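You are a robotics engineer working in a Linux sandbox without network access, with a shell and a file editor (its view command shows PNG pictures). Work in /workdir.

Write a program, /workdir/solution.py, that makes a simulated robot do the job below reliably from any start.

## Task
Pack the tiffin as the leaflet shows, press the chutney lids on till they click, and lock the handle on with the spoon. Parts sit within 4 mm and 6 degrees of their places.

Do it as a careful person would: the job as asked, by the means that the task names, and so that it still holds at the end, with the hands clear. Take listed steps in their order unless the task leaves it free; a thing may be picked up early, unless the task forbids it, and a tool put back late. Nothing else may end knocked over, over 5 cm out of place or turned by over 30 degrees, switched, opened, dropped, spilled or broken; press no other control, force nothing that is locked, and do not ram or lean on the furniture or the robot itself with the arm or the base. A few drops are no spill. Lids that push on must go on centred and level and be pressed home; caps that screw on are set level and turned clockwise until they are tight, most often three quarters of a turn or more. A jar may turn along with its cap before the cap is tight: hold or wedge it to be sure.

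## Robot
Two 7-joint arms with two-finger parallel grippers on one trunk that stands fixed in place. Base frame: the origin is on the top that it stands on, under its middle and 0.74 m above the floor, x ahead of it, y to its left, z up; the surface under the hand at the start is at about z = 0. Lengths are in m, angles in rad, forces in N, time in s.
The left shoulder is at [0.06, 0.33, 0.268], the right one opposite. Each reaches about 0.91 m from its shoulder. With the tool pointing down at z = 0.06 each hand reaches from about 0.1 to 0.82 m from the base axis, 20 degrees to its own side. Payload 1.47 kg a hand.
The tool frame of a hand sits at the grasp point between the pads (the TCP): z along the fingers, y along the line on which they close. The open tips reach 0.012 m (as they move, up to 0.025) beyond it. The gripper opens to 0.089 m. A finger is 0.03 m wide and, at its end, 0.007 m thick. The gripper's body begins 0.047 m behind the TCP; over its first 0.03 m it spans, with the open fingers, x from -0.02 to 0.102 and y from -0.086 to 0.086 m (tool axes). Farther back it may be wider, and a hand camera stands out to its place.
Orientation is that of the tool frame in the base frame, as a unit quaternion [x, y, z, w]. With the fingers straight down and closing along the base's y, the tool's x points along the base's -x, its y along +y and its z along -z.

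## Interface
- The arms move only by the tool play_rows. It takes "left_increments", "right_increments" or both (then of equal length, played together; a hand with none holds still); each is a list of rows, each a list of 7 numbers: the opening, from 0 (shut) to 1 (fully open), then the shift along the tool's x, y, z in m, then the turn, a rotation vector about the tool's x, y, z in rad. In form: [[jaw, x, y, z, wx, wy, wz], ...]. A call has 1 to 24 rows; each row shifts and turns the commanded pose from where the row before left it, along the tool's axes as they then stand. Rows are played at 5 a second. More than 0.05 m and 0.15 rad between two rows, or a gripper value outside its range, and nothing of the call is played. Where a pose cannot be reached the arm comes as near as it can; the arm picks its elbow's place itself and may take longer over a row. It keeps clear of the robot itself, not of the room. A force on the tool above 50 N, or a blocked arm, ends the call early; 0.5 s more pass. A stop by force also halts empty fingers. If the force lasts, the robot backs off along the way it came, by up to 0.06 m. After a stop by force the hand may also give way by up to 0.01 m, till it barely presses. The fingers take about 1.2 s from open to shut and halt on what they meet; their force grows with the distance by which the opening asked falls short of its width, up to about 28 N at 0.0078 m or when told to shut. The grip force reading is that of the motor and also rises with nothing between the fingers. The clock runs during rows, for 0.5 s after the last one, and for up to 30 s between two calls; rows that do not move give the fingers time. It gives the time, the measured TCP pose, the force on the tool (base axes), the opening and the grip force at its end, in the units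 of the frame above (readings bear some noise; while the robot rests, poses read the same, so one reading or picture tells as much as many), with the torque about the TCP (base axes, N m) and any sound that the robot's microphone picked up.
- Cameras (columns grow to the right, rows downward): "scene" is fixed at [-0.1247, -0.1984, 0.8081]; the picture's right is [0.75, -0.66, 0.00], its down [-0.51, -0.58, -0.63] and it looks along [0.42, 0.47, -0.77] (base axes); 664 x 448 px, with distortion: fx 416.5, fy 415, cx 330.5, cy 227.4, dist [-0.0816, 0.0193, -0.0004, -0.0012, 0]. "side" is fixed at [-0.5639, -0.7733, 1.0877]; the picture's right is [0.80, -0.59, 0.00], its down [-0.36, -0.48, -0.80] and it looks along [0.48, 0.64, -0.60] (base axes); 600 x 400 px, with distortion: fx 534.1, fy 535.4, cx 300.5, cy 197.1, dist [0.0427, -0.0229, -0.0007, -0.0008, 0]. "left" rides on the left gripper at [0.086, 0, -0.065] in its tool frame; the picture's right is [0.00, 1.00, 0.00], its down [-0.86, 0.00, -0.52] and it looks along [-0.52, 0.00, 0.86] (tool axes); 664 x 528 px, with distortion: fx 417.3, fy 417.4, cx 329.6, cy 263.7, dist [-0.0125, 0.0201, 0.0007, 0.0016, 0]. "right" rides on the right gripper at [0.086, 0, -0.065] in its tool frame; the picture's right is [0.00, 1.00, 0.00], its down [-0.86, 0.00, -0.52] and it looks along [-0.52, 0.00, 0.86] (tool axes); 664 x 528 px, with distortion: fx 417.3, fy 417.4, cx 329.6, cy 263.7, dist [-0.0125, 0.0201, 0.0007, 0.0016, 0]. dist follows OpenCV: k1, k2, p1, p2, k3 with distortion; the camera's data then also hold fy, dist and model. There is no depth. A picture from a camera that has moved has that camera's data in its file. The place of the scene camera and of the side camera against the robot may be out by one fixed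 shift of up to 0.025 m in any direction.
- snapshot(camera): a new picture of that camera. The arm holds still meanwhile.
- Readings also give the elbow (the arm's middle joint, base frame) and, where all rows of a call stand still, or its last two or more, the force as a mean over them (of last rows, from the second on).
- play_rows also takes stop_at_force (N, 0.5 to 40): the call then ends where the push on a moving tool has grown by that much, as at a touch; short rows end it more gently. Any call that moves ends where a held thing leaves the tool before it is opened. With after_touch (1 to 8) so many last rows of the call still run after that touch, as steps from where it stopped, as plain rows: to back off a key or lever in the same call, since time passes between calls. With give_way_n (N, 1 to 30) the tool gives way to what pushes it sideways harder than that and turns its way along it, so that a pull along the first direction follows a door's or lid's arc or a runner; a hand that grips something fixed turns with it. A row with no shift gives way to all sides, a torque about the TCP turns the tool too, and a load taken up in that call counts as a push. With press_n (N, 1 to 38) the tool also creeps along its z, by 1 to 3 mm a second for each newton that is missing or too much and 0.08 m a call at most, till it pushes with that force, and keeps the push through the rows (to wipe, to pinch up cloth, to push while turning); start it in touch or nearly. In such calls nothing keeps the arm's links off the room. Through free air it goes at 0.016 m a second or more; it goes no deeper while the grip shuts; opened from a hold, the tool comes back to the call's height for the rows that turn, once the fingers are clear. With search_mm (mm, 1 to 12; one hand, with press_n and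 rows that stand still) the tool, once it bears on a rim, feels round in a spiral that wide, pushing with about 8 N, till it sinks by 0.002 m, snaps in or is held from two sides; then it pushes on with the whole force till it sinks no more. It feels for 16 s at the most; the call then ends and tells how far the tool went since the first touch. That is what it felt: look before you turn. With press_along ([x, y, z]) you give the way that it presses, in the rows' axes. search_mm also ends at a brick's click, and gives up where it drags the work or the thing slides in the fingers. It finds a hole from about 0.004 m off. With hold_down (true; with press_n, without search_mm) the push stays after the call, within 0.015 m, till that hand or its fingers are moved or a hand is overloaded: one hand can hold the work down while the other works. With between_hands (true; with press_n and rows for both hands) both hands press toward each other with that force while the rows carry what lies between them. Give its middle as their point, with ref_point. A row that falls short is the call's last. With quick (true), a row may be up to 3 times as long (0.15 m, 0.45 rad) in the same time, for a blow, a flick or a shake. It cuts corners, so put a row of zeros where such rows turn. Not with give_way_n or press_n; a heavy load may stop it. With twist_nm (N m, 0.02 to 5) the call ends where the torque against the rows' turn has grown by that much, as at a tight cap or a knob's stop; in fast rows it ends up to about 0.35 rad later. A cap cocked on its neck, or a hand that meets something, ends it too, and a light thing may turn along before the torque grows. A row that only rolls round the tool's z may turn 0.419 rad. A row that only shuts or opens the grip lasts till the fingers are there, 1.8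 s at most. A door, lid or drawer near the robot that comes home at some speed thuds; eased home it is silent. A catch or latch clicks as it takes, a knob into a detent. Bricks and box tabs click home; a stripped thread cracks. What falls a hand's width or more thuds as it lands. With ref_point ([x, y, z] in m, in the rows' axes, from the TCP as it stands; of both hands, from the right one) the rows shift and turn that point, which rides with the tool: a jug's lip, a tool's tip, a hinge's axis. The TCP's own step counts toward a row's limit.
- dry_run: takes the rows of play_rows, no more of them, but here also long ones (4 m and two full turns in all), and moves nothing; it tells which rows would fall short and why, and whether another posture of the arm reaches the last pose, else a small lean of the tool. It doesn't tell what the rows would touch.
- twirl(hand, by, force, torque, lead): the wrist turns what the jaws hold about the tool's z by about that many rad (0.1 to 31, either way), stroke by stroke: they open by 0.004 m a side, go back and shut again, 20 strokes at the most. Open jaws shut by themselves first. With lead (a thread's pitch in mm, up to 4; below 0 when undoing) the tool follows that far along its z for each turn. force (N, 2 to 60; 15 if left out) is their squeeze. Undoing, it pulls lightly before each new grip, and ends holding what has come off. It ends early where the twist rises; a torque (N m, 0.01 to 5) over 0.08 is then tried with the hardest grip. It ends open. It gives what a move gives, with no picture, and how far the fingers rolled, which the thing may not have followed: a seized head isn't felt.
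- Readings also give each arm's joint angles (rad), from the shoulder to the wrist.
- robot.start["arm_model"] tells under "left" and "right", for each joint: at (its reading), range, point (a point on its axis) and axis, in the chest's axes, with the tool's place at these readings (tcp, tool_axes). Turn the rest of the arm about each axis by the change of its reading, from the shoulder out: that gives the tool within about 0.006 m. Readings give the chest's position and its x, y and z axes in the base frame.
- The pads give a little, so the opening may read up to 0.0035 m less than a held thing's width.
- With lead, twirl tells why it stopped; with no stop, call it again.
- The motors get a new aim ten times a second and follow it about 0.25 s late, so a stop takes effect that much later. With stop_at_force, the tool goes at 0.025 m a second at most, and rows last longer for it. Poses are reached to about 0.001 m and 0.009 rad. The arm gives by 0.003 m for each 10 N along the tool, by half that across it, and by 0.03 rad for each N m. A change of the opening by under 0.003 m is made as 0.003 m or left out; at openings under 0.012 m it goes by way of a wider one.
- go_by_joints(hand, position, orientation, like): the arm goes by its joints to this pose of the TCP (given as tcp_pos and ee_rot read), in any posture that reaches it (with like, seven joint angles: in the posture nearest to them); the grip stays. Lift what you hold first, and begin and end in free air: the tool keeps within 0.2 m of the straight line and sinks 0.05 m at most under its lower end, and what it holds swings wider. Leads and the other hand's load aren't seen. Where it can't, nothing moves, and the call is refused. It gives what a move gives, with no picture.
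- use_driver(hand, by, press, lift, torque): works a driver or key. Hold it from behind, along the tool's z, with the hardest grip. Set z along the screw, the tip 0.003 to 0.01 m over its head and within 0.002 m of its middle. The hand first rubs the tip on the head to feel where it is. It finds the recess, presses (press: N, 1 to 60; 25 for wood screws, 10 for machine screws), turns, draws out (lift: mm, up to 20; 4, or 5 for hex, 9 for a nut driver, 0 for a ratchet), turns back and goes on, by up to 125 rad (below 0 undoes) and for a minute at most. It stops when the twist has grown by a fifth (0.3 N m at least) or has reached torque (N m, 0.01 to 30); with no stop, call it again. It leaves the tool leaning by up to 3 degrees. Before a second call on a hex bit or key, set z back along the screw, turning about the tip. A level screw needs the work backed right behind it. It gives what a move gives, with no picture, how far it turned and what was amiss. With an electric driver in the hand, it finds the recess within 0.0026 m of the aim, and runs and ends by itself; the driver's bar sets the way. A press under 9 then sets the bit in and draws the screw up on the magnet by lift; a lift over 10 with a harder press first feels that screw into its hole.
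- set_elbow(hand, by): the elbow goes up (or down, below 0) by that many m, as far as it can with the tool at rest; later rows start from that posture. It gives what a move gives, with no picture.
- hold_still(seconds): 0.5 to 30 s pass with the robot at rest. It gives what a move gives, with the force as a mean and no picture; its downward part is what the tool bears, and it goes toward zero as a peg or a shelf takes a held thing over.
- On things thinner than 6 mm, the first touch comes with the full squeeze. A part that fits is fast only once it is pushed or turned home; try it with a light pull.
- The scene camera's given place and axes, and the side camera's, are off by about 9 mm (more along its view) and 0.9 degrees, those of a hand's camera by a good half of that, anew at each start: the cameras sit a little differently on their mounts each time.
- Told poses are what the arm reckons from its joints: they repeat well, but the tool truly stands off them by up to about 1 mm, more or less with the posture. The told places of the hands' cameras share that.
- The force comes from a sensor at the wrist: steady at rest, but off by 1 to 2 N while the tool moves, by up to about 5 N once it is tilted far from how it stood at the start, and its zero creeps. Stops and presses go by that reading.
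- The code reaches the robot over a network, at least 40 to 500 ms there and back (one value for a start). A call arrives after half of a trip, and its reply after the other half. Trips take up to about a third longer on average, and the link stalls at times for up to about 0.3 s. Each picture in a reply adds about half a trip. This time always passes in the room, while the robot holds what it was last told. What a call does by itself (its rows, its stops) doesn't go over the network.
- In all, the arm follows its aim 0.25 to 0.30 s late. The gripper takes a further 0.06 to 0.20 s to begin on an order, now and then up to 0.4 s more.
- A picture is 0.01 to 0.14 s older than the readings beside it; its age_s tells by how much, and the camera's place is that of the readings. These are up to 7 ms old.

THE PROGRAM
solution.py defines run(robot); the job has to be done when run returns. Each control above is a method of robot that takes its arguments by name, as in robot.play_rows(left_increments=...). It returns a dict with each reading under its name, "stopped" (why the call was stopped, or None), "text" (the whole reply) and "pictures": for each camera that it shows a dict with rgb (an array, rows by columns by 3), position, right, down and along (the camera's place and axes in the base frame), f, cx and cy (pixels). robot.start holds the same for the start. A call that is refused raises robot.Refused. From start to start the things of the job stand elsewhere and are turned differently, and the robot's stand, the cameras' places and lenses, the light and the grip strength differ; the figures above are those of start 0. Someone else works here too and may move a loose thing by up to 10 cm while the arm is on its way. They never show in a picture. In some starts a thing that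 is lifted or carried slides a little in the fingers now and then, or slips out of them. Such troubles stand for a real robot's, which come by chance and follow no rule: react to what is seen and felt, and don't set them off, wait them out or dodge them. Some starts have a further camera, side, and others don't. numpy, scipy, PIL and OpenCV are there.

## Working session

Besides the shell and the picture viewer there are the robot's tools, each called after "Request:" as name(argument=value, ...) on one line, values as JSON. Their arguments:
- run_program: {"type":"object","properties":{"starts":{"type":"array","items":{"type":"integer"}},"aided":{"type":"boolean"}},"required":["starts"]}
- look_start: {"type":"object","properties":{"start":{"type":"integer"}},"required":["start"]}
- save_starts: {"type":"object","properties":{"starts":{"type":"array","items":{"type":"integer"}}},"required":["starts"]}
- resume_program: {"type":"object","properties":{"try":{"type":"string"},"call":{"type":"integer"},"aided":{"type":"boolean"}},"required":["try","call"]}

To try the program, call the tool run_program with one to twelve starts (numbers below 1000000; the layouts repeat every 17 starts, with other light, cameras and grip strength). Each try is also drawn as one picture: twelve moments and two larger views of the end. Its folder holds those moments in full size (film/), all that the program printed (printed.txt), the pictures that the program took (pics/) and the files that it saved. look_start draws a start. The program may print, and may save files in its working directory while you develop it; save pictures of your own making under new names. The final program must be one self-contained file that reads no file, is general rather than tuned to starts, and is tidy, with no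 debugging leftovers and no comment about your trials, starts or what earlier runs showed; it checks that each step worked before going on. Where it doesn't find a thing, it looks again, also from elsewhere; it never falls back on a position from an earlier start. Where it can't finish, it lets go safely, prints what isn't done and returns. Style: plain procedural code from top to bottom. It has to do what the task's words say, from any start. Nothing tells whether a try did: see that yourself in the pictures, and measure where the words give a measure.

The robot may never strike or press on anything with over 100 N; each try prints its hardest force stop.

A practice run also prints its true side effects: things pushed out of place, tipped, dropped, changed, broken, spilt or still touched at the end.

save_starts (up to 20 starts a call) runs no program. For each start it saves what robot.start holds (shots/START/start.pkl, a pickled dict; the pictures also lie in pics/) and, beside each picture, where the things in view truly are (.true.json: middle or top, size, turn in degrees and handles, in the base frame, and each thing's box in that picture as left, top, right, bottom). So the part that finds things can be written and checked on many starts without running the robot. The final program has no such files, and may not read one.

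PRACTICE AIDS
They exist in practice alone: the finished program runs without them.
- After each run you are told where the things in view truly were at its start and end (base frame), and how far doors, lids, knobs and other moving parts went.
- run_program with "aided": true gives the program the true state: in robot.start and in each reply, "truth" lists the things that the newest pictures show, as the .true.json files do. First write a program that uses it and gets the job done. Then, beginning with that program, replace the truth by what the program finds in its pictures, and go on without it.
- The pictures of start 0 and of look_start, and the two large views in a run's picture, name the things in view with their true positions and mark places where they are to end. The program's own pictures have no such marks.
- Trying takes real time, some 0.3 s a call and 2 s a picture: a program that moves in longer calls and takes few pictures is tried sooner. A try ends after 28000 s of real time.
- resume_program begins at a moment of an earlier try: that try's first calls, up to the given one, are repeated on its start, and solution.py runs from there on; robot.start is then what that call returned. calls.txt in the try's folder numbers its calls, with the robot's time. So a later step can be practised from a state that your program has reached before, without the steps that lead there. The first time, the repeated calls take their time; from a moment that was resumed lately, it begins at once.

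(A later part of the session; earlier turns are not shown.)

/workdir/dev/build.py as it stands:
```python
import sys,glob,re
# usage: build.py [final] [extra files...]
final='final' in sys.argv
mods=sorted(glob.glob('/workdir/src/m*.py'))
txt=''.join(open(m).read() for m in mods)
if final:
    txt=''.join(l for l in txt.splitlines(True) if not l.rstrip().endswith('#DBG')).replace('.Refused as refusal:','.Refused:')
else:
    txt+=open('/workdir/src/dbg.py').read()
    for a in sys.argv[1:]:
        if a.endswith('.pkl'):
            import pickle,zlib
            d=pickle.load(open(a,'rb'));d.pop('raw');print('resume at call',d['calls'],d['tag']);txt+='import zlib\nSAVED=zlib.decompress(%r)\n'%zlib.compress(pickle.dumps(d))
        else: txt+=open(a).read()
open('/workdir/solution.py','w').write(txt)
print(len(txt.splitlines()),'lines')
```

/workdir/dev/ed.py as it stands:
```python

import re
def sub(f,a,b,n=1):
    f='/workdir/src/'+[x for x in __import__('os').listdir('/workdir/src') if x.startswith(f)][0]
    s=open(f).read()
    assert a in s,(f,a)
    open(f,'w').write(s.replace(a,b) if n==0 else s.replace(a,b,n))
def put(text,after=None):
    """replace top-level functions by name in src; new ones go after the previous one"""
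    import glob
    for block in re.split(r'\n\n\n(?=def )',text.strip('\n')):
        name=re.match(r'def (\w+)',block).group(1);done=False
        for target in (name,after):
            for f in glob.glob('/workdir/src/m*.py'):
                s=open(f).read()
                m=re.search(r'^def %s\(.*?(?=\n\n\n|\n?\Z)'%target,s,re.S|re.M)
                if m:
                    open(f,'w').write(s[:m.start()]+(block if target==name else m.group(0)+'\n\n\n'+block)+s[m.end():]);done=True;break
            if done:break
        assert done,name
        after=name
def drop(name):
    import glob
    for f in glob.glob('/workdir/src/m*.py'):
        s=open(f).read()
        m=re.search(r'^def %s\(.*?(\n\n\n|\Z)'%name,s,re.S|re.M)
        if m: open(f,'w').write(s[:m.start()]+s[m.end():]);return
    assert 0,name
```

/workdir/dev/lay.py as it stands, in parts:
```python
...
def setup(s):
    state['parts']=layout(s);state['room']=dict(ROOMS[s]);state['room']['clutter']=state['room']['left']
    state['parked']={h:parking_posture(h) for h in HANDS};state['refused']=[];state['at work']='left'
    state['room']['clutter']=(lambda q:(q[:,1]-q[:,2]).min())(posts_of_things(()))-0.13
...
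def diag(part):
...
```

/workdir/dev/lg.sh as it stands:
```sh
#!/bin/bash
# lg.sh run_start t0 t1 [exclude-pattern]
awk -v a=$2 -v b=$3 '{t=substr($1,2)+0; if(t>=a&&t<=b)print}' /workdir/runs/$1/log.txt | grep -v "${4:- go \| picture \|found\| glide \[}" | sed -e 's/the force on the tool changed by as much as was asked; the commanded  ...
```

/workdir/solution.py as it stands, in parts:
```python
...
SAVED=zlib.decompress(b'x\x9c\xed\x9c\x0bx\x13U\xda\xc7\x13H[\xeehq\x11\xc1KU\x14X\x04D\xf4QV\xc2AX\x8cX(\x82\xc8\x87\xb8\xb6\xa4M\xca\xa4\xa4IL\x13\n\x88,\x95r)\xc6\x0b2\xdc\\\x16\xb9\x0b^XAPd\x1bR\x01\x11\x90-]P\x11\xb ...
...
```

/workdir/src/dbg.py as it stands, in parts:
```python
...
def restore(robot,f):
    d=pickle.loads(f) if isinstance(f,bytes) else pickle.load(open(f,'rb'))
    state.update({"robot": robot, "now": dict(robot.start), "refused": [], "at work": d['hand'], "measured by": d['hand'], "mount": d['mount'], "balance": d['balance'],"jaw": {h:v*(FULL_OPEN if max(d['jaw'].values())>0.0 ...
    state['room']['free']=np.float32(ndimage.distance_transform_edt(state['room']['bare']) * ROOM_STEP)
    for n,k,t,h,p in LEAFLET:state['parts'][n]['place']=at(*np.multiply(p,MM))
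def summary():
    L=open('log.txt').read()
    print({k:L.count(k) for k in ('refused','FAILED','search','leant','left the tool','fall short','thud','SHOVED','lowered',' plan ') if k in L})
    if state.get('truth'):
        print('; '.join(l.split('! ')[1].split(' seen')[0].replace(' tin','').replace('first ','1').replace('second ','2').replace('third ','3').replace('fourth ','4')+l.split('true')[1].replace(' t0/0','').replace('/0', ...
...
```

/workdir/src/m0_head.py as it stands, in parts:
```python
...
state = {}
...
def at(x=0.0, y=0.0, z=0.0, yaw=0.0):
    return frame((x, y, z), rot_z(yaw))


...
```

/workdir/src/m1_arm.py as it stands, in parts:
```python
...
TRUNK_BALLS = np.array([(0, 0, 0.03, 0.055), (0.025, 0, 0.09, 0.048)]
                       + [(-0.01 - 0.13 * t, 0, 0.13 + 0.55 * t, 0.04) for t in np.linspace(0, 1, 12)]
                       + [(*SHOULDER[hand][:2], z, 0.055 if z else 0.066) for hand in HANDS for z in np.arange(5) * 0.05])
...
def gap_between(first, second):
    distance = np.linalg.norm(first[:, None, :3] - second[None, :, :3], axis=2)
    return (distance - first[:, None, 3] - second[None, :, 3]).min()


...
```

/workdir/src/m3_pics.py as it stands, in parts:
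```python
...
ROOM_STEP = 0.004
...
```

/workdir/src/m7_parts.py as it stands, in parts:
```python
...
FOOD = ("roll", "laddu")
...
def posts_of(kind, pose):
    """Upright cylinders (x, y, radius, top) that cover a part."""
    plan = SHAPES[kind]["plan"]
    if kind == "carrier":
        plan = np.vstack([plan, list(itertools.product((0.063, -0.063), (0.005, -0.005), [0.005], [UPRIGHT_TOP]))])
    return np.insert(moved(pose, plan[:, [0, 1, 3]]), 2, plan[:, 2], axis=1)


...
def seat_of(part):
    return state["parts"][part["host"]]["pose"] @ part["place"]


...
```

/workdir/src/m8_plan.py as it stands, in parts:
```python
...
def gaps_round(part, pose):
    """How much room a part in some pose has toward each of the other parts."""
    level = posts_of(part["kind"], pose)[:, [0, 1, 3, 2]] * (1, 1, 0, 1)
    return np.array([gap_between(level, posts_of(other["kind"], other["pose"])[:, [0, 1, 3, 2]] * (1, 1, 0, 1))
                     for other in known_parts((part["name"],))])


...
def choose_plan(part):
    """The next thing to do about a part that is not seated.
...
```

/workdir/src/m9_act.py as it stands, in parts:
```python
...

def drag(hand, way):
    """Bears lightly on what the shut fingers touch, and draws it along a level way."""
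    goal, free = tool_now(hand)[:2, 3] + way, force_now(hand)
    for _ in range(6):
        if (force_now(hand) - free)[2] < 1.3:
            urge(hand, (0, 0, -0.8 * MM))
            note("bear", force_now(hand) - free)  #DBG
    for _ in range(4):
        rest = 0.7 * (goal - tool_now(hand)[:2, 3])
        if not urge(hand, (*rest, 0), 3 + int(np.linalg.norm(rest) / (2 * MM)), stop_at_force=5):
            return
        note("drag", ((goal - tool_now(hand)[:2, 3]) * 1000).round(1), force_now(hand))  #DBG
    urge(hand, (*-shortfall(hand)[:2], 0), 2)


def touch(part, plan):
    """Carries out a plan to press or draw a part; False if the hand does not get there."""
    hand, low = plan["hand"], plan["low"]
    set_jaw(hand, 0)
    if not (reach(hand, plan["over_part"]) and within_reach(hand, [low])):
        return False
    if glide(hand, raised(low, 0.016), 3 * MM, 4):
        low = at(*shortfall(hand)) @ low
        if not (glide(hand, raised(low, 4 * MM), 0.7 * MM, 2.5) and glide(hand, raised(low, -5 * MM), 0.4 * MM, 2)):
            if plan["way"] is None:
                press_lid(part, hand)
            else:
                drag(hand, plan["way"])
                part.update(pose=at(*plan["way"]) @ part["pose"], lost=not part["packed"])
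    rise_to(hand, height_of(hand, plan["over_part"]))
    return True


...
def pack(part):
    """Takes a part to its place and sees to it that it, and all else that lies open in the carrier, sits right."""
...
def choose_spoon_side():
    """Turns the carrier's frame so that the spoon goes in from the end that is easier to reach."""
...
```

```bash
cd /workdir; dev/lg.sh 052_start49 0 9000 | grep -E "seen|drag|bear|glide stop|SHOVED|plan" | cut -c1-100 | head -60; cat > dev/x.py <<'EOF'
def run(robot):
    restore(robot,SAVED)
    for n in ('red lid','green lid'):print(n,pack(state['parts'][n]))
    summary()
EOF
python3 dev/build.py runs/050_start49/p075.pkl dev/x.py
```

```text
[672.7] plan second roll 2.7 right [ 1.3128 0.6143 -0. 1.2114 0. 1.3159 2.5591] None False
[691.3] plan second roll 2.3 right [ 1.3151 0.6097 -0. 1.2188 0. 1.3131 2.5651] None False
[697.5] plan second roll 2.5 right [ 0.922 0.6905 0.6252 1.2061 -0.3909 1.3618 2.7651] None False
[702.1] plan second roll 2.7 right [ 0.6729 0.945 1.2183 1.1674 -0.8648 1.5434 2.8604] None False
[719.1] plan second roll 3.3 right [ 1.6054 0.5046 -0.4084 1.4788 0.3483 1.0341 2.4603] None False
[746.5] glide stop [0.1 0.2 5.2] [0.3 0.5 0.1]
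[747.4] bear [0.1 0. 0.6]
[748.4] bear [ 0. -0.1 0.9]
[749.3] bear [-0.2 -0.8 2.3]
[750.7] drag [1.4 1. ] [-0.4 -0.7 2.2]
[752.0] drag [ 0.6 -0. ] [-0.7 -0.2 2.3]
[753.4] drag [ 0.5 -0. ] [-0.8 -0.3 2.3]
[754.7] drag [ 0.1 -0.4] [-0.8 1.2 1.6]
[787.8] ! second roll r seen [ 0.2 -0.2] true [0.1 0.2 0. ] y-1.0 t0/0
[787.8] plan first roll 1.1 right [ 0.9354 0.8367 0.6576 0.9696 -0.4739 1.4649 1.0361] None False
[812.0] glide stop [0.2 0.1 5.6] [0.4 0.6 0.3]
[812.9] bear [ 0. -0.2 0.6]
[813.9] bear [0. 0.1 0.9]
[814.8] bear [-0.2 -1.1 2.1]
[816.4] drag [ 3.1 -1. ] [-0.7 0.8 2. ]
[818.0] drag [0.3 0. ] [-0.7 1.3 1.7]
[819.3] drag [0.3 0. ] [-0.9 1.2 1.6]
[820.6] drag [-0.8 -0.3] [-0.9 0.4 2.2]
[840.8] ! first roll r seen [-0.2 -0.1] true [-0.5 1.3 0. ] y0.0 t0/0
[840.8] plan first roll 1.0 right [ 0.9314 0.8391 0.6587 0.9658 -0.4756 1.4667 0.6093] None False
[870.9] glide stop [0.5 0.1 5.2] [ 0.6 1.1 -0.8]
[871.8] bear [ 0. -0.3 0.8]
[872.8] bear [0.2 0.1 0.6]
[873.7] bear [ 0. -0.5 1.7]
[875.3] drag [-1. 0.5] [1.3 0.7 1.1]
[876.6] drag [-1. 0.5] [1.1 1. 1.2]
[878.1] drag [ 0. -0.1] [1.1 0.1 1.1]
[879.4] drag [ 0. -0.2] [0.8 1.1 1.2]
[903.8] ! first roll r seen [0.2 0.2] true [-0.1 2. 0. ] y0.0 t0/0
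[903.8] plan second roll 2.2 right [ 1.3123 0.6201 -0. 1.2021 -0. 1.3194 0.9947] None False
[931.9] glide stop [0.1 0.8 6.4] [ 0.3 0.7 -1.2]
[932.8] bear [0.3 0. 0.7]
[933.8] bear [-0.3 0.7 1.2]
[934.7] bear [0.3 0.1 1.8]
[936.3] drag [-1. -1.7] [1.1 2.1 0.9]
[937.6] drag [0. 0.] [1. 1.9 1. ]
[939.0] drag [0. 0.1] [0.3 1.9 0.8]
[940.5] drag [0. 0.2] [0.1 1.6 0.9]
[962.0] ! second roll r seen [-0.6 0.7] true [-0.1 1. 0. ] y-1.0 t0/0
[962.0] plan second roll 2.0 right [ 1.313 0.6056 -0. 1.2253 0. 1.3107 2.5627] None False
[971.4] plan second roll 2.2 right [ 0.9179 0.6864 0.6252 1.2127 -0.3891 1.3591 2.7627] None False
[974.7] plan second roll 2.5 right [ 0.6677 0.9398 1.2149 1.1744 -0.8591 1.5391 2.858 ] None False
[980.8] plan second roll 2.9 right [ 1.313 0.6056 -0. 1.2253 0. 1.3107 2.6674] None False
[1004.5] glide stop [-0.2 0.8 6.3] [ 0.5 0.7 -0.8]
[1005.5] bear [-0.3 1. 0.5]
[1006.5] bear [0.5 0.7 0.3]
[1007.5] bear [0.2 0.1 0.9]
[1008.4] bear [ 0.1 -0.1 1.5]
[1010.0] drag [0.6 1.6] [ 0.3 -0.1 1.1]
[1011.3] drag [0.4 0.4] [ 0.4 -0.4 1.4]
[1012.7] drag [-0.2 -0.9] [ 0.2 -0.5 1.6]
[1014.0] drag [-0.2 -0.7] [0.3 1.6 0.9]
[1044.2] ! second roll r seen [-0.1 -0.5] true [0.1 0.2 0. ] y-1.0 t0/0
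resume at call 471 inspect
1972 lines
```

Request:
resume_program(try="050_start49", call=471, aided=true)

```text
start 49: the program ran to its end; ended at 1956 s after 383 calls; force stops 0; side effects: none; picture: runs/053_start49/film.png
truly, at the start (base frame, m): tiffin carrier middle [0.242, 0.297, 0.09], turned 115.0 degrees; two-part tiffin tin middle [0.169, 0.485, 0.025], turned -78.0 degrees; two-part tiffin tin middle [0.183, 0.676, 0.025], turned 37.0 degrees; four-part tiffin tin middle [0.497, 0.624, 0.025], turned -104.0 degrees; shallow tiffin cover middle [0.457, 0.405, 0.009], turned -88.0 degrees; carrying handle middle [0.46, 0.263, 0.025], turned -2.0 degrees; locking spoon middle [0.498, 0.085, 0.019], turned -84.0 degrees; cheela roll middle [0.205, 0.14, 0.015], turned 0.0 degrees; cheela roll middle [0.207, 0.08, 0.015], turned 5.0 degrees; laddu middle [0.178, 0.02, 0.019], turned 92.0 degrees; laddu middle [0.179, -0.042, 0.019], turned 162.0 degrees; laddu middle [0.239, 0.022, 0.019], turned -128.0 degrees; laddu middle [0.241, -0.04, 0.019], turned -58.0 degrees; mint chutney pot middle [0.349, 0.03, 0.014], turned 36.0 degrees; tomato chutney pot middle [0.631, 0.055, 0.014], turned -64.0 degrees; chutney pot lid middle [0.552, -0.004, 0.005], turned -5.0 degrees
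truly, at the end (base frame, m): tiffin carrier middle [0.241, 0.297, 0.09], turned 115.0 degrees; two-part tiffin tin middle [0.242, 0.297, 0.029], turned -65.0 degrees; two-part tiffin tin middle [0.242, 0.297, 0.073], turned 115.0 degrees; four-part tiffin tin middle [0.497, 0.624, 0.025], turned -104.0 degrees; shallow tiffin cover middle [0.457, 0.405, 0.009], turned -88.0 degrees; carrying handle middle [0.46, 0.263, 0.025], turned -2.0 degrees; locking spoon middle [0.498, 0.086, 0.019], turned -84.0 degrees; cheela roll middle [0.26, 0.306, 0.021], turned 115.0 degrees; cheela roll middle [0.222, 0.287, 0.021], turned -65.0 degrees; laddu middle [0.178, 0.02, 0.019], turned 92.0 degrees; laddu middle [0.179, -0.042, 0.019], turned 162.0 degrees; laddu middle [0.239, 0.022, 0.019], turned -128.0 degrees; laddu middle [0.241, -0.04, 0.019], turned -58.0 degrees; mint chutney pot middle [0.216, 0.287, 0.068], turned 15.0 degrees; tomato chutney pot middle [0.266, 0.309, 0.068], turned 21.0 degrees; chutney pot lid middle [0.216, 0.287, 0.08], turned 95.0 degrees
red lid True
green lid True
{'refused': 2, 'search': 28, 'SHOVED': 4, 'lowered': 3, ' plan ': 17}
red lid l None; red lid l None; red lid l None; red lid l None; red lid l None; red lid l None; red lid l None; red lid l [0.5 1. 0. ]; red lid l [-0.3 -0.8 0. ]; green lid l [210.3 60.6 -75. ]; green lid l [-0.6 1.2 1. ]; green lid l [-1.4 -0.6 -0. ]; green lid l [-1.5 1.6 -0. ]
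```

```bash
cd /workdir; dev/lg.sh 053_start49 0 9000 | grep -E "seen|drag|bear|! search|plan" | cut -c1-100 | head -40
```

```text
[995.5] plan red lid 1.8 left [0.4814 0.2692 0.3691 1.8052 0. 0.8982 2.6619] [ 0.1785 -0.791 -0.144 
[1053.0] ! search red lid 0 0.61 [ 0.5038 -0.0041 0. ] None
[1053.0] ! red lid l seen [0.3 1.2] true None
[1053.0] plan red lid 5.3 left [ 0.3058 0.4658 0.397 1.4721 -0. 1.3518 0.9886] None False
[1097.2] bear [-0.5 0.2 2.3]
[1135.0] ! search red lid 0 0.58 [ 0.5036 -0.0044 -0.0001] None
[1135.0] ! red lid l seen [0.2 1.2] true None
[1135.0] plan red lid 5.0 left [0.3063 0.4659 0.3971 1.472 0. 1.3517 0.9891] None False
[1176.8] bear [ 0.3 -0.3 0.4]
[1177.8] bear [ 0.9 -0.7 0.9]
[1178.8] bear [0.9 0.4 2.7]
[1217.4] ! search red lid 0 0.61 [ 0.5004 -0.0099 -0.0002] None
[1217.4] ! red lid l seen [0.3 1.1] true None
[1217.4] plan red lid 2.7 left [ 0.6908 0.3201 -0. 1.6559 0. 1.1656 0.3767] None False
[1260.1] bear [ 0. -0.1 1.5]
[1298.3] ! search red lid 0 0.64 [ 0.4949 -0.0115 -0.0003] None
[1298.3] ! red lid l seen [0.2 1.2] true None
[1298.3] plan red lid 2.5 left [ 0.7018 0.288 -0. 1.7009 -0. 1.1527 0.0735] None False
[1340.7] bear [ 0. -0.1 1. ]
[1341.7] bear [ 0.5 -0.6 1.7]
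[1379.7] ! search red lid 0 0.6 [ 0.4892 -0.0098 -0.0002] None
[1379.7] ! red lid l seen [0.2 1.2] true None
[1379.7] plan red lid 2.2 left [ 0.6876 0.2601 0. 1.7392 -0. 1.1422 -0.1501] None False
[1421.9] bear [-0.4 0.3 2. ]
[1459.4] ! search red lid 0 0.76 [ 0.4848 -0.0156 -0.0002] None
[1459.4] ! red lid l seen [0.2 1.2] true None
[1459.4] plan red lid 1.5 left [ 0.7011 0.2611 0. 1.7379 -0. 1.1426 -0.1367] None False
[1502.8] bear [-0.2 0.1 2.1]
[1540.8] ! search red lid 0 0.85 [ 0.4682 -0.0157 -0.0003] None
[1540.8] ! red lid l seen [0.2 1.2] true None
[1540.8] plan red lid 1.8 left [ 1.5533 0.2649 -0.8531 1.8705 0. 1.0272 -1.8934] [ 0.1798 -0.7921 -0
[1631.7] ! red lid l seen [0.2 0.4] true [0.5 1. 0. ] y0.0 t0/0
[1631.7] plan red lid 0.7 left [ 0.1002 -0.9963 -0. 2.8053 0. 1.3326 1.9962] None False
[1679.4] ! red lid l seen [-0.7 -1.3] true [-0.3 -0.8 0. ] y0.0 t0/0
[1679.4] plan green lid 4.1 left [-2.876 -1.0933 -2.2629 1.0229 2.2517 -1.1403 0.5225] [ 0.7027 -0.6
[1679.4] plan green lid 5.4 left [ 0.2656 1.0933 0.8787 1.0229 2.2517 -1.1403 0.5225] [-1.9125 0.781
[1695.6] plan green lid 5.8 left [-2.8329 -1.1035 -2.2858 0.9928 2.2176 -1.1753 0.8065] [ 0.7109 -0.
[1695.6] plan green lid 6.9 left [-2.801 -1.1591 -2.2323 0.9212 2.1208 -1.2607 1.0865] [ 1.2291 -0.7
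[1695.6] plan green lid 3.8 left [0.5975 0.4441 0. 1.4798 0. 1.2177 0.0739] [ 0.61 -0.0808 0. 2.592 
[1777.5] ! green lid l seen [-0.3 0.5] true [210.3 60.6 -75. ] y0.0 t0/0
```

```bash
cd /workdir && dev/lg.sh 053_start49 1090 1350 zzz | grep -A2 " bear " | cut -c1-200 | head -20; cat src/m1_arm.py | sed -n 60,217p
```

```text
[1097.2] bear [-0.5 0.2 2.3]
[1098.4] said play_rows stopped in row 3 (left hand): FORCE
[1107.2] glide [501.2 -25.7 219. ] [-2. -0.3 1.5 -2.3 1.7 0.2] [-0.1 0.7 -0.6] 0.0
--
[1176.8] bear [ 0.3 -0.3 0.4]
[1177.8] bear [ 0.9 -0.7 0.9]
[1178.8] bear [0.9 0.4 2.7]
[1180.8] said play_rows stopped in row 7 (left hand): FORCE
[1189.5] glide [497.7 -31.4 219. ] [ 2.2 -0.2 3.8 2. -1.8 -2.5] [-0.5 0.7 -0.9] 0.0
--
[1260.1] bear [ 0. -0.1 1.5]
[1261.9] said play_rows stopped in row 6 (left hand): FORCE
[1270.8] glide [488.8 -30.2 219. ] [-0.3 -0.1 1.7 0.3 2. -2. ] [-0.7 0.6 -1.2] 0.0
--
[1340.7] bear [ 0. -0.1 1. ]
[1341.7] bear [ 0.5 -0.6 1.7]
[1343.6] said play_rows stopped in row 6 (left hand): FORCE
    joints = np.array([np.arctan2(-axes[0, 1], axes[1, 1]), np.arctan2(-axes[2, 0], axes[2, 2]),
                       spin, elbow, turn, nod, roll])
    joints[::2] *= SENSE[hand]
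    return joints if np.all(joints > LOWEST) and np.all(joints < HIGHEST) else None


def stance_of(hand, joints):
    turn = SENSE[hand] * joints[4]
    return STANCES[0 if abs(turn) < np.pi / 2 else 1 + 2 * int(turn > 0) + int(joints[1] < 0)]


def tip_reach(opening):
    """How far the fingertips stand beyond the TCP."""
    return np.sqrt(0.055 ** 2 - (opening / 2 - 0.0089) ** 2) - 0.030


def hand_balls(opening):
    """Balls (x, y, z, radius) that cover the gripper and its camera, in the tool frame."""
    half, tip = opening / 2, tip_reach(opening)
    finger = np.array([(0.009, half + 0.003, tip - 0.006, 0.006), (-0.009, half + 0.003, tip - 0.006, 0.006),
                       (0, half + 0.004, tip - 0.02, 0.012), (0, half + 0.008, tip - 0.045, 0.013),
                       (0, half + 0.024, -0.036, 0.012), (0, min(half + 0.037, 0.073), -0.054, 0.014),
                       (0, 0.018, -0.082, 0.04)])
    body = [(0, 0, -0.12, 0.045), (0, 0, -0.17, 0.045), (0.089, 0, -0.082, 0.024), (0.055, 0, -0.1, 0.02),
            (-0.04, 0, -0.098, 0.025)]
    return np.vstack([finger, finger * (1, -1, 1, 1), body])


def arm_balls(hand, joints, tool_balls):
    """Balls that cover an arm's links, and those of its tool, in the base frame."""
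    frames = joint_frames(hand, joints)
    links = np.array([(*moved(frames[index], place), radius) for index, place, radius in ARM_BALLS])
    return links, np.c_[moved(frames[7], tool_balls[:, :3]), tool_balls[:, 3]]


def gap_between(first, second):
    distance = np.linalg.norm(first[:, None, :3] - second[None, :, :3], axis=2)
    return (distance - first[:, None, 3] - second[None, :, 3]).min()


def surroundings(hand, ignore=(), other_joints=None):
    """What a hand has to keep clear of: the other arm as balls, and things as posts (x, y, radius, top)."""
    other = OTHER[hand]
    arm = arm_balls(other, joints_now(other) if other_joints is None else other_joints, hand_balls(FULL_OPEN))
    return np.vstack(arm), posts_of_things(ignore)


def clearance(hand, joints, tool_balls, around):
    """The least gap between an arm in this posture and everything around it. Gaps to the arms count less."""
    links, tool = arm_balls(hand, joints, tool_balls)
    balls = np.vstack([links[2:], tool])
    x, y, z, radius = balls.T
    room, posts = state["room"], around[1]
    gaps = [room["front"] - x, room["left"] - y, np.maximum(y - room["clutter"], z - 0.19)]
    for foot, low, high in room["leaflets"]:
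        gaps.append(np.maximum.reduce([low - y, y - high, z - 0.28, 0.875 * (foot - x) + 0.484 * z]))
    level = np.hypot(x - posts[:, :1], y - posts[:, 1:2]) - posts[:, 2:3]
    gaps.extend(np.maximum(level, z - posts[:, 3:]))
    padded = np.c_[x, y, z, np.maximum(radius, 0.022)]
    to_arms = min(gap_between(padded, around[0]) - 0.005, gap_between(padded[5:], links[:3]) + 0.008)
    return min((np.min(gaps, axis=0) - radius).min(), gap_between(balls[1:], TRUNK_BALLS), 0.6 * to_arms)


def doubt_about(hand, joints):
    """A cost for how near a posture is to those that the robot has refused."""
    offsets = [np.abs(joints - other) for side, other in state["refused"] if side == hand]
    return sum(np.inf if offset.max() < 0.1 else 0.7 * (offset[:6].max() < 0.4) for offset in offsets)


def postures(hand, stance, tools, tool_balls, around, margin=0.004):
    """Yields (cost, joint angles at the first pose) for every swing of the wrist in which all the poses are clear."""
    swings, lean = stance
    for swing in swings:
        chain, least = [], 1.0
        for tool in tools:
            joints = joints_for(hand, tool, swing, lean)
            if joints is None or (chain and abs(joints[6] - chain[-1][6]) > 1.5):
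                break
            least = min(least, clearance(hand, joints, tool_balls, around))
            if least < margin:
                break
            chain.append(joints)
        else:
            doubt = doubt_about(hand, chain[0])
            if doubt < np.inf:
                yield abs(swing - swings[0]) + 0.01 / (least - margin + 0.004) + doubt, chain[0]
            if least > 0.025 and not doubt:
                return


def best_posture(hand, stance, tool, tool_balls, around, margin=0.004):
    found = postures(hand, stance, [tool], tool_balls, around, margin)
    return min(found, key=lambda posture: posture[0], default=(0, None))[1]


def stretch_is_clear(hand, start, end, tool_balls, around, steady):
    """Whether the arm can go by its joints between two postures, no closer to things than at the ends."""
    if steady:
        first, middle, last = (joint_frames(hand, joints)[7][2, :3] for joints in (start, (start + end) / 2, end))
        if np.linalg.norm(middle - (first + last) / 2) > 0.15:
            return False
    if any(doubt_about(hand, joints) == np.inf for joints in pieces(hand, start, end)[:-1]):
        return False
    needed = min(0.014, *(clearance(hand, joints, tool_balls, around) - 0.002 for joints in (start, end)))
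    count = int(sweep(start, end) / 0.02) + 2
    steps = sorted(np.linspace(0, 1, count + 1)[1:-1], key=lambda step: abs(step - 0.5))
    return all(clearance(hand, start + (end - start) * step, tool_balls, around) > needed for step in steps)


def sweep(start, end):
    """Roughly how far the arm's links move between two postures."""
    return np.abs(end - start) @ (0.5, 0.5, 0.3, 0.4, 0.2, 0.2, 0.12)


def pieces(hand, start, end):
    """The postures that cut a stretch into pieces on which the tool neither strays nor sinks far."""
    middle = (start + end) / 2
    first, between, last = (joint_frames(hand, joints)[7][:3, 3] for joints in (start, middle, end))
    if np.linalg.norm(between - (first + last) / 2) < 0.15 and between[2] > min(first[2], last[2]) - 0.03:
        return [end]
    return pieces(hand, start, middle) + pieces(hand, middle, end)


def stations(hand, ends, tool_balls, around):
    """Yields postures to pass through: straight over the two ends first, then anywhere."""
    ends = [(stance_of(hand, joints), joint_frames(hand, joints)[7]) for joints in ends]
    for height in (0.14, 0.22, 0.28, 0.35):
        for stance, tool in ends:
            if tool[2, 3] < height - 0.01:
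                yield best_posture(hand, stance, raised(tool, height - tool[2, 3]), tool_balls, around)
    chance, first, last = state["chance"], ends[0][1][:2, 3], ends[1][1][:2, 3]
    for stance, tool in ends * 300:
        place = first + chance.random() * (last - first) + chance.normal(0, 0.08, 2)
        turned = frame((*place, chance.uniform(0.12, 0.38)), rot_z(chance.normal(0, 1.2)) @ tool[:3, :3])
        yield best_posture(hand, stance, turned, tool_balls, around, 0.02)


def find_route(hand, start, goal, tool_balls, around, steady, roundabout=False):
    """Postures that lead clear of everything from one posture to another, or None."""
    def link(chains, joints):
        nearest = sorted(chains, key=lambda chain: sweep(chain[-1], joints) + 0.1 * len(chain))[:3]
        return next((chain + [joints] for chain in nearest
                     if stretch_is_clear(hand, chain[-1], joints, tool_balls, around, steady)), None)

    if not roundabout and stretch_is_clear(hand, start, goal, tool_balls, around, steady):
        return pieces(hand, start, goal)
    outward, homeward = [[start]], [[goal]]
    for joints in itertools.islice(stations(hand, (start, goal), tool_balls, around), 8 * roundabout, None):
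        if joints is not None:
            out, home = link(outward, joints), link(homeward, joints)
            if out and home:
                chain = out + home[-2::-1]
                return [piece for a, b in zip(chain, chain[1:]) for piece in pieces(hand, a, b)]
            if out or home:
                (outward if out else homeward).append(out or home)
    return None
```

```bash
cd /workdir && cat > /tmp/e.py <<'EOF'
exec(open('dev/ed.py').read())
sub('m9','''def drag(hand, way):
    """Bears lightly on what the shut fingers touch, and draws it along a level way."""''','''def drag(part, hand, way):
    """Bears lightly on the part that the shut fingers touch, and draws it along a level way."""''')
sub('m9','''stop_at_force=5):''','''stop_at_force=3.5 if part["kind"] in FOOD else 14):''')
sub('m9','''drag(hand, plan["way"])''','''drag(part, hand, plan["way"])''')
EOF
python3 /tmp/e.py; cat > dev/t_moved.py <<'EOF'
exec(open('dev/lay.py').read())
import time,collections
rng=state['chance']=np.random.default_rng(int(sys.argv[1]));C=collections.Counter()
for s in map(int,sys.argv[1:]):
    setup(s);R=state['room'];R['free']=np.float32(ndimage.distance_transform_edt(R['bare']) * ROOM_STEP)
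    choose_spoon_side()
    for part in list(state['parts'].values())[1:]:
        part.update(fast=True,tries=0)
        if part['pose'] is not None:
            keep={n:q['pose'] for n,q in state['parts'].items()};done=0
            for k in range(200):
                a=rng.uniform(0,7);d=rng.uniform(.04,.1) if part['kind'] not in FOOD else rng.uniform(.015,.04);P=at(d*np.cos(a),d*np.sin(a))@keep[part['name']]@at(yaw=rng.normal(0,.2))
                q=posts_of(part['kind'],P)
                if gaps_round(part,P).min()<.003 or (q[:,0]+q[:,2]).max()>R['front']-.02 or (q[:,1]+q[:,2]).max()>R['left']-.01 or any(((q[:,0]+q[:,2]>f)&(q[:,1]+q[:,2]>lo)&(q[:,1]-q[:,2]<hi)).any() for f,lo,hi in R['leaflets']) or gap_between(q[:,[0,1,3,2]],TRUNK_BALLS)<0:continue
                part['pose']=P;t=time.time();plan=choose_plan(part);r='INF' if plan['cost']==np.inf else 'draw' if 'low' in plan else 'relay' if plan['spot'] is not None else 'ok'
                C[part['kind'],r]+=1
                if r=='INF':print(s,'gap',round(gaps_round(part,P).min()*1000),'front',round(R['front'],2),'left',round(R['left'],2),round(time.time()-t),'s');diag(part)
                for n,v in keep.items():state['parts'][n]['pose']=v
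                done+=1
                if done==3:break
        part['pose']=seat_of(part);part['packed']=True
print(sorted(C.items()))
EOF
(timeout 570 python3 dev/t_moved.py 9 10 11 12 13 14 15 16 > /tmp/m2.txt 2>&1 &); timeout 570 python3 dev/t_moved.py 0 1 2 3 4 5 6 7 8 > /tmp/m1.txt 2>&1; sleep 5; cat /tmp/m1.txt /tmp/m2.txt | sed -e 's/>[a-z0-9.#@:-]*//g' | cut -c1-420 | head -50
```

```text
0 gap 79 front 0.69 left 0.86 19 s
      red lid [0.62 0.13] l0 leaf1#25@1:-30 | l1 ik | l2 ik | l3 ik | l4 ik | r0 ik | r1 ik | r2 ik | r3 ik | r4 ik
1 gap 276 front 0.75 left 0.81 2 s
      spoon [ 0.49 -0.03] l0 clutter#24@1:-19 | l1 ik | l2 ik | l3 ik | l4 ik | r0 clutter#24@1:-19 | r1 clutter#24@1:-19 | r2 clutter#24@1:-19 | r3 clutter#24@1:-19 | r4 clutter#24@1:-19
5 gap 141 front 0.74 left 0.62 25 s
      red lid [ 0.67 -0.13] l0 ik | l1 ik | l2 ik | l3 ik | l4 ik | r0 leaf1#20@1:-24 | r1 ik | r2 ik | r3 ik | r4 ik
5 gap 155 front 0.74 left 0.62 25 s
      red lid [ 0.69 -0.13] l0 ik | l1 ik | l2 ik | l3 ik | l4 ik | r0 leaf1#13@1:-27 | r1 ik | r2 ik | r3 ik | r4 ik
6 gap 302 front 0.74 left 0.52 1 s
      spoon [ 0.55 -0.31] l0 ik | l1 ik | l2 ik | l3 ik | l4 ik | r0 clutter#24@1:-12 | r1 clutter#24@1:-12 | r2 clutter#24@0:-12 | r3 clutter#24@1:-12 | r4 clutter#24@1:-12
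6 gap 292 front 0.74 left 0.52 1 s
      spoon [ 0.5  -0.36] l0 ik | l1 ik | l2 ik | l3 ik | l4 ik | r0 clutter#24@1:-71 | r1 clutter#24@1:-71 | r2 ik | r3 clutter#24@1:-71 | r4 clutter#24@1:-71
8 gap 237 front 0.74 left 0.61 3 s
      spoon [ 0.5  -0.23] l0 ik | l1 ik | l2 ik | l3 ik | l4 ik | r0 clutter#24@1:-25 | r1 clutter#24@1:-25 | r2 clutter#24@0:-25 | r3 clutter#24@0:-25 | r4 clutter#24@1:-25
[(('cover', 'ok'), 27), (('four-part tin', 'ok'), 27), (('handle', 'ok'), 27), (('laddu', 'ok'), 108), (('lid', 'INF'), 3), (('lid', 'ok'), 25), (('lid', 'relay'), 2), (('pot', 'ok'), 53), (('pot', 'relay'), 1), (('roll', 'draw'), 5), (('roll', 'ok'), 49), (('spoon', 'INF'), 4), (('spoon', 'ok'), 22), (('spoon', 'relay'), 1), (('two-part tin', 'ok'), 54)]
```

```bash
cd /workdir && wc -l src/*.py && cat /tmp/m2.txt | tail -30 && grep -n "clutter" src/*.py
```

```text
    61 src/dbg.py
    78 src/m0_head.py
   217 src/m1_arm.py
   109 src/m2_move.py
   186 src/m3_pics.py
    86 src/m4_shapes.py
   192 src/m5_fit.py
    71 src/m6_look.py
   139 src/m7_parts.py
   246 src/m8_plan.py
   581 src/m9_act.py
  1966 total
src/m1_arm.py:113:    gaps = [room["front"] - x, room["left"] - y, np.maximum(y - room["clutter"], z - 0.19)]
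src/m3_pics.py:143:    return {"front": front, "left": left, "leaflets": leaflets, "clutter": left, "bare": bare > 0.6 * views}
src/m8_plan.py:79:    unsure = (points[:, 2] < 0.02) * 3 + (points[:, 1] < room["clutter"] + 0.13) * (points[:, 2] < 0.19)
src/m9_act.py:555:                                 clutter=(posts[:, 1] - posts[:, 2]).min() - 0.13)
```

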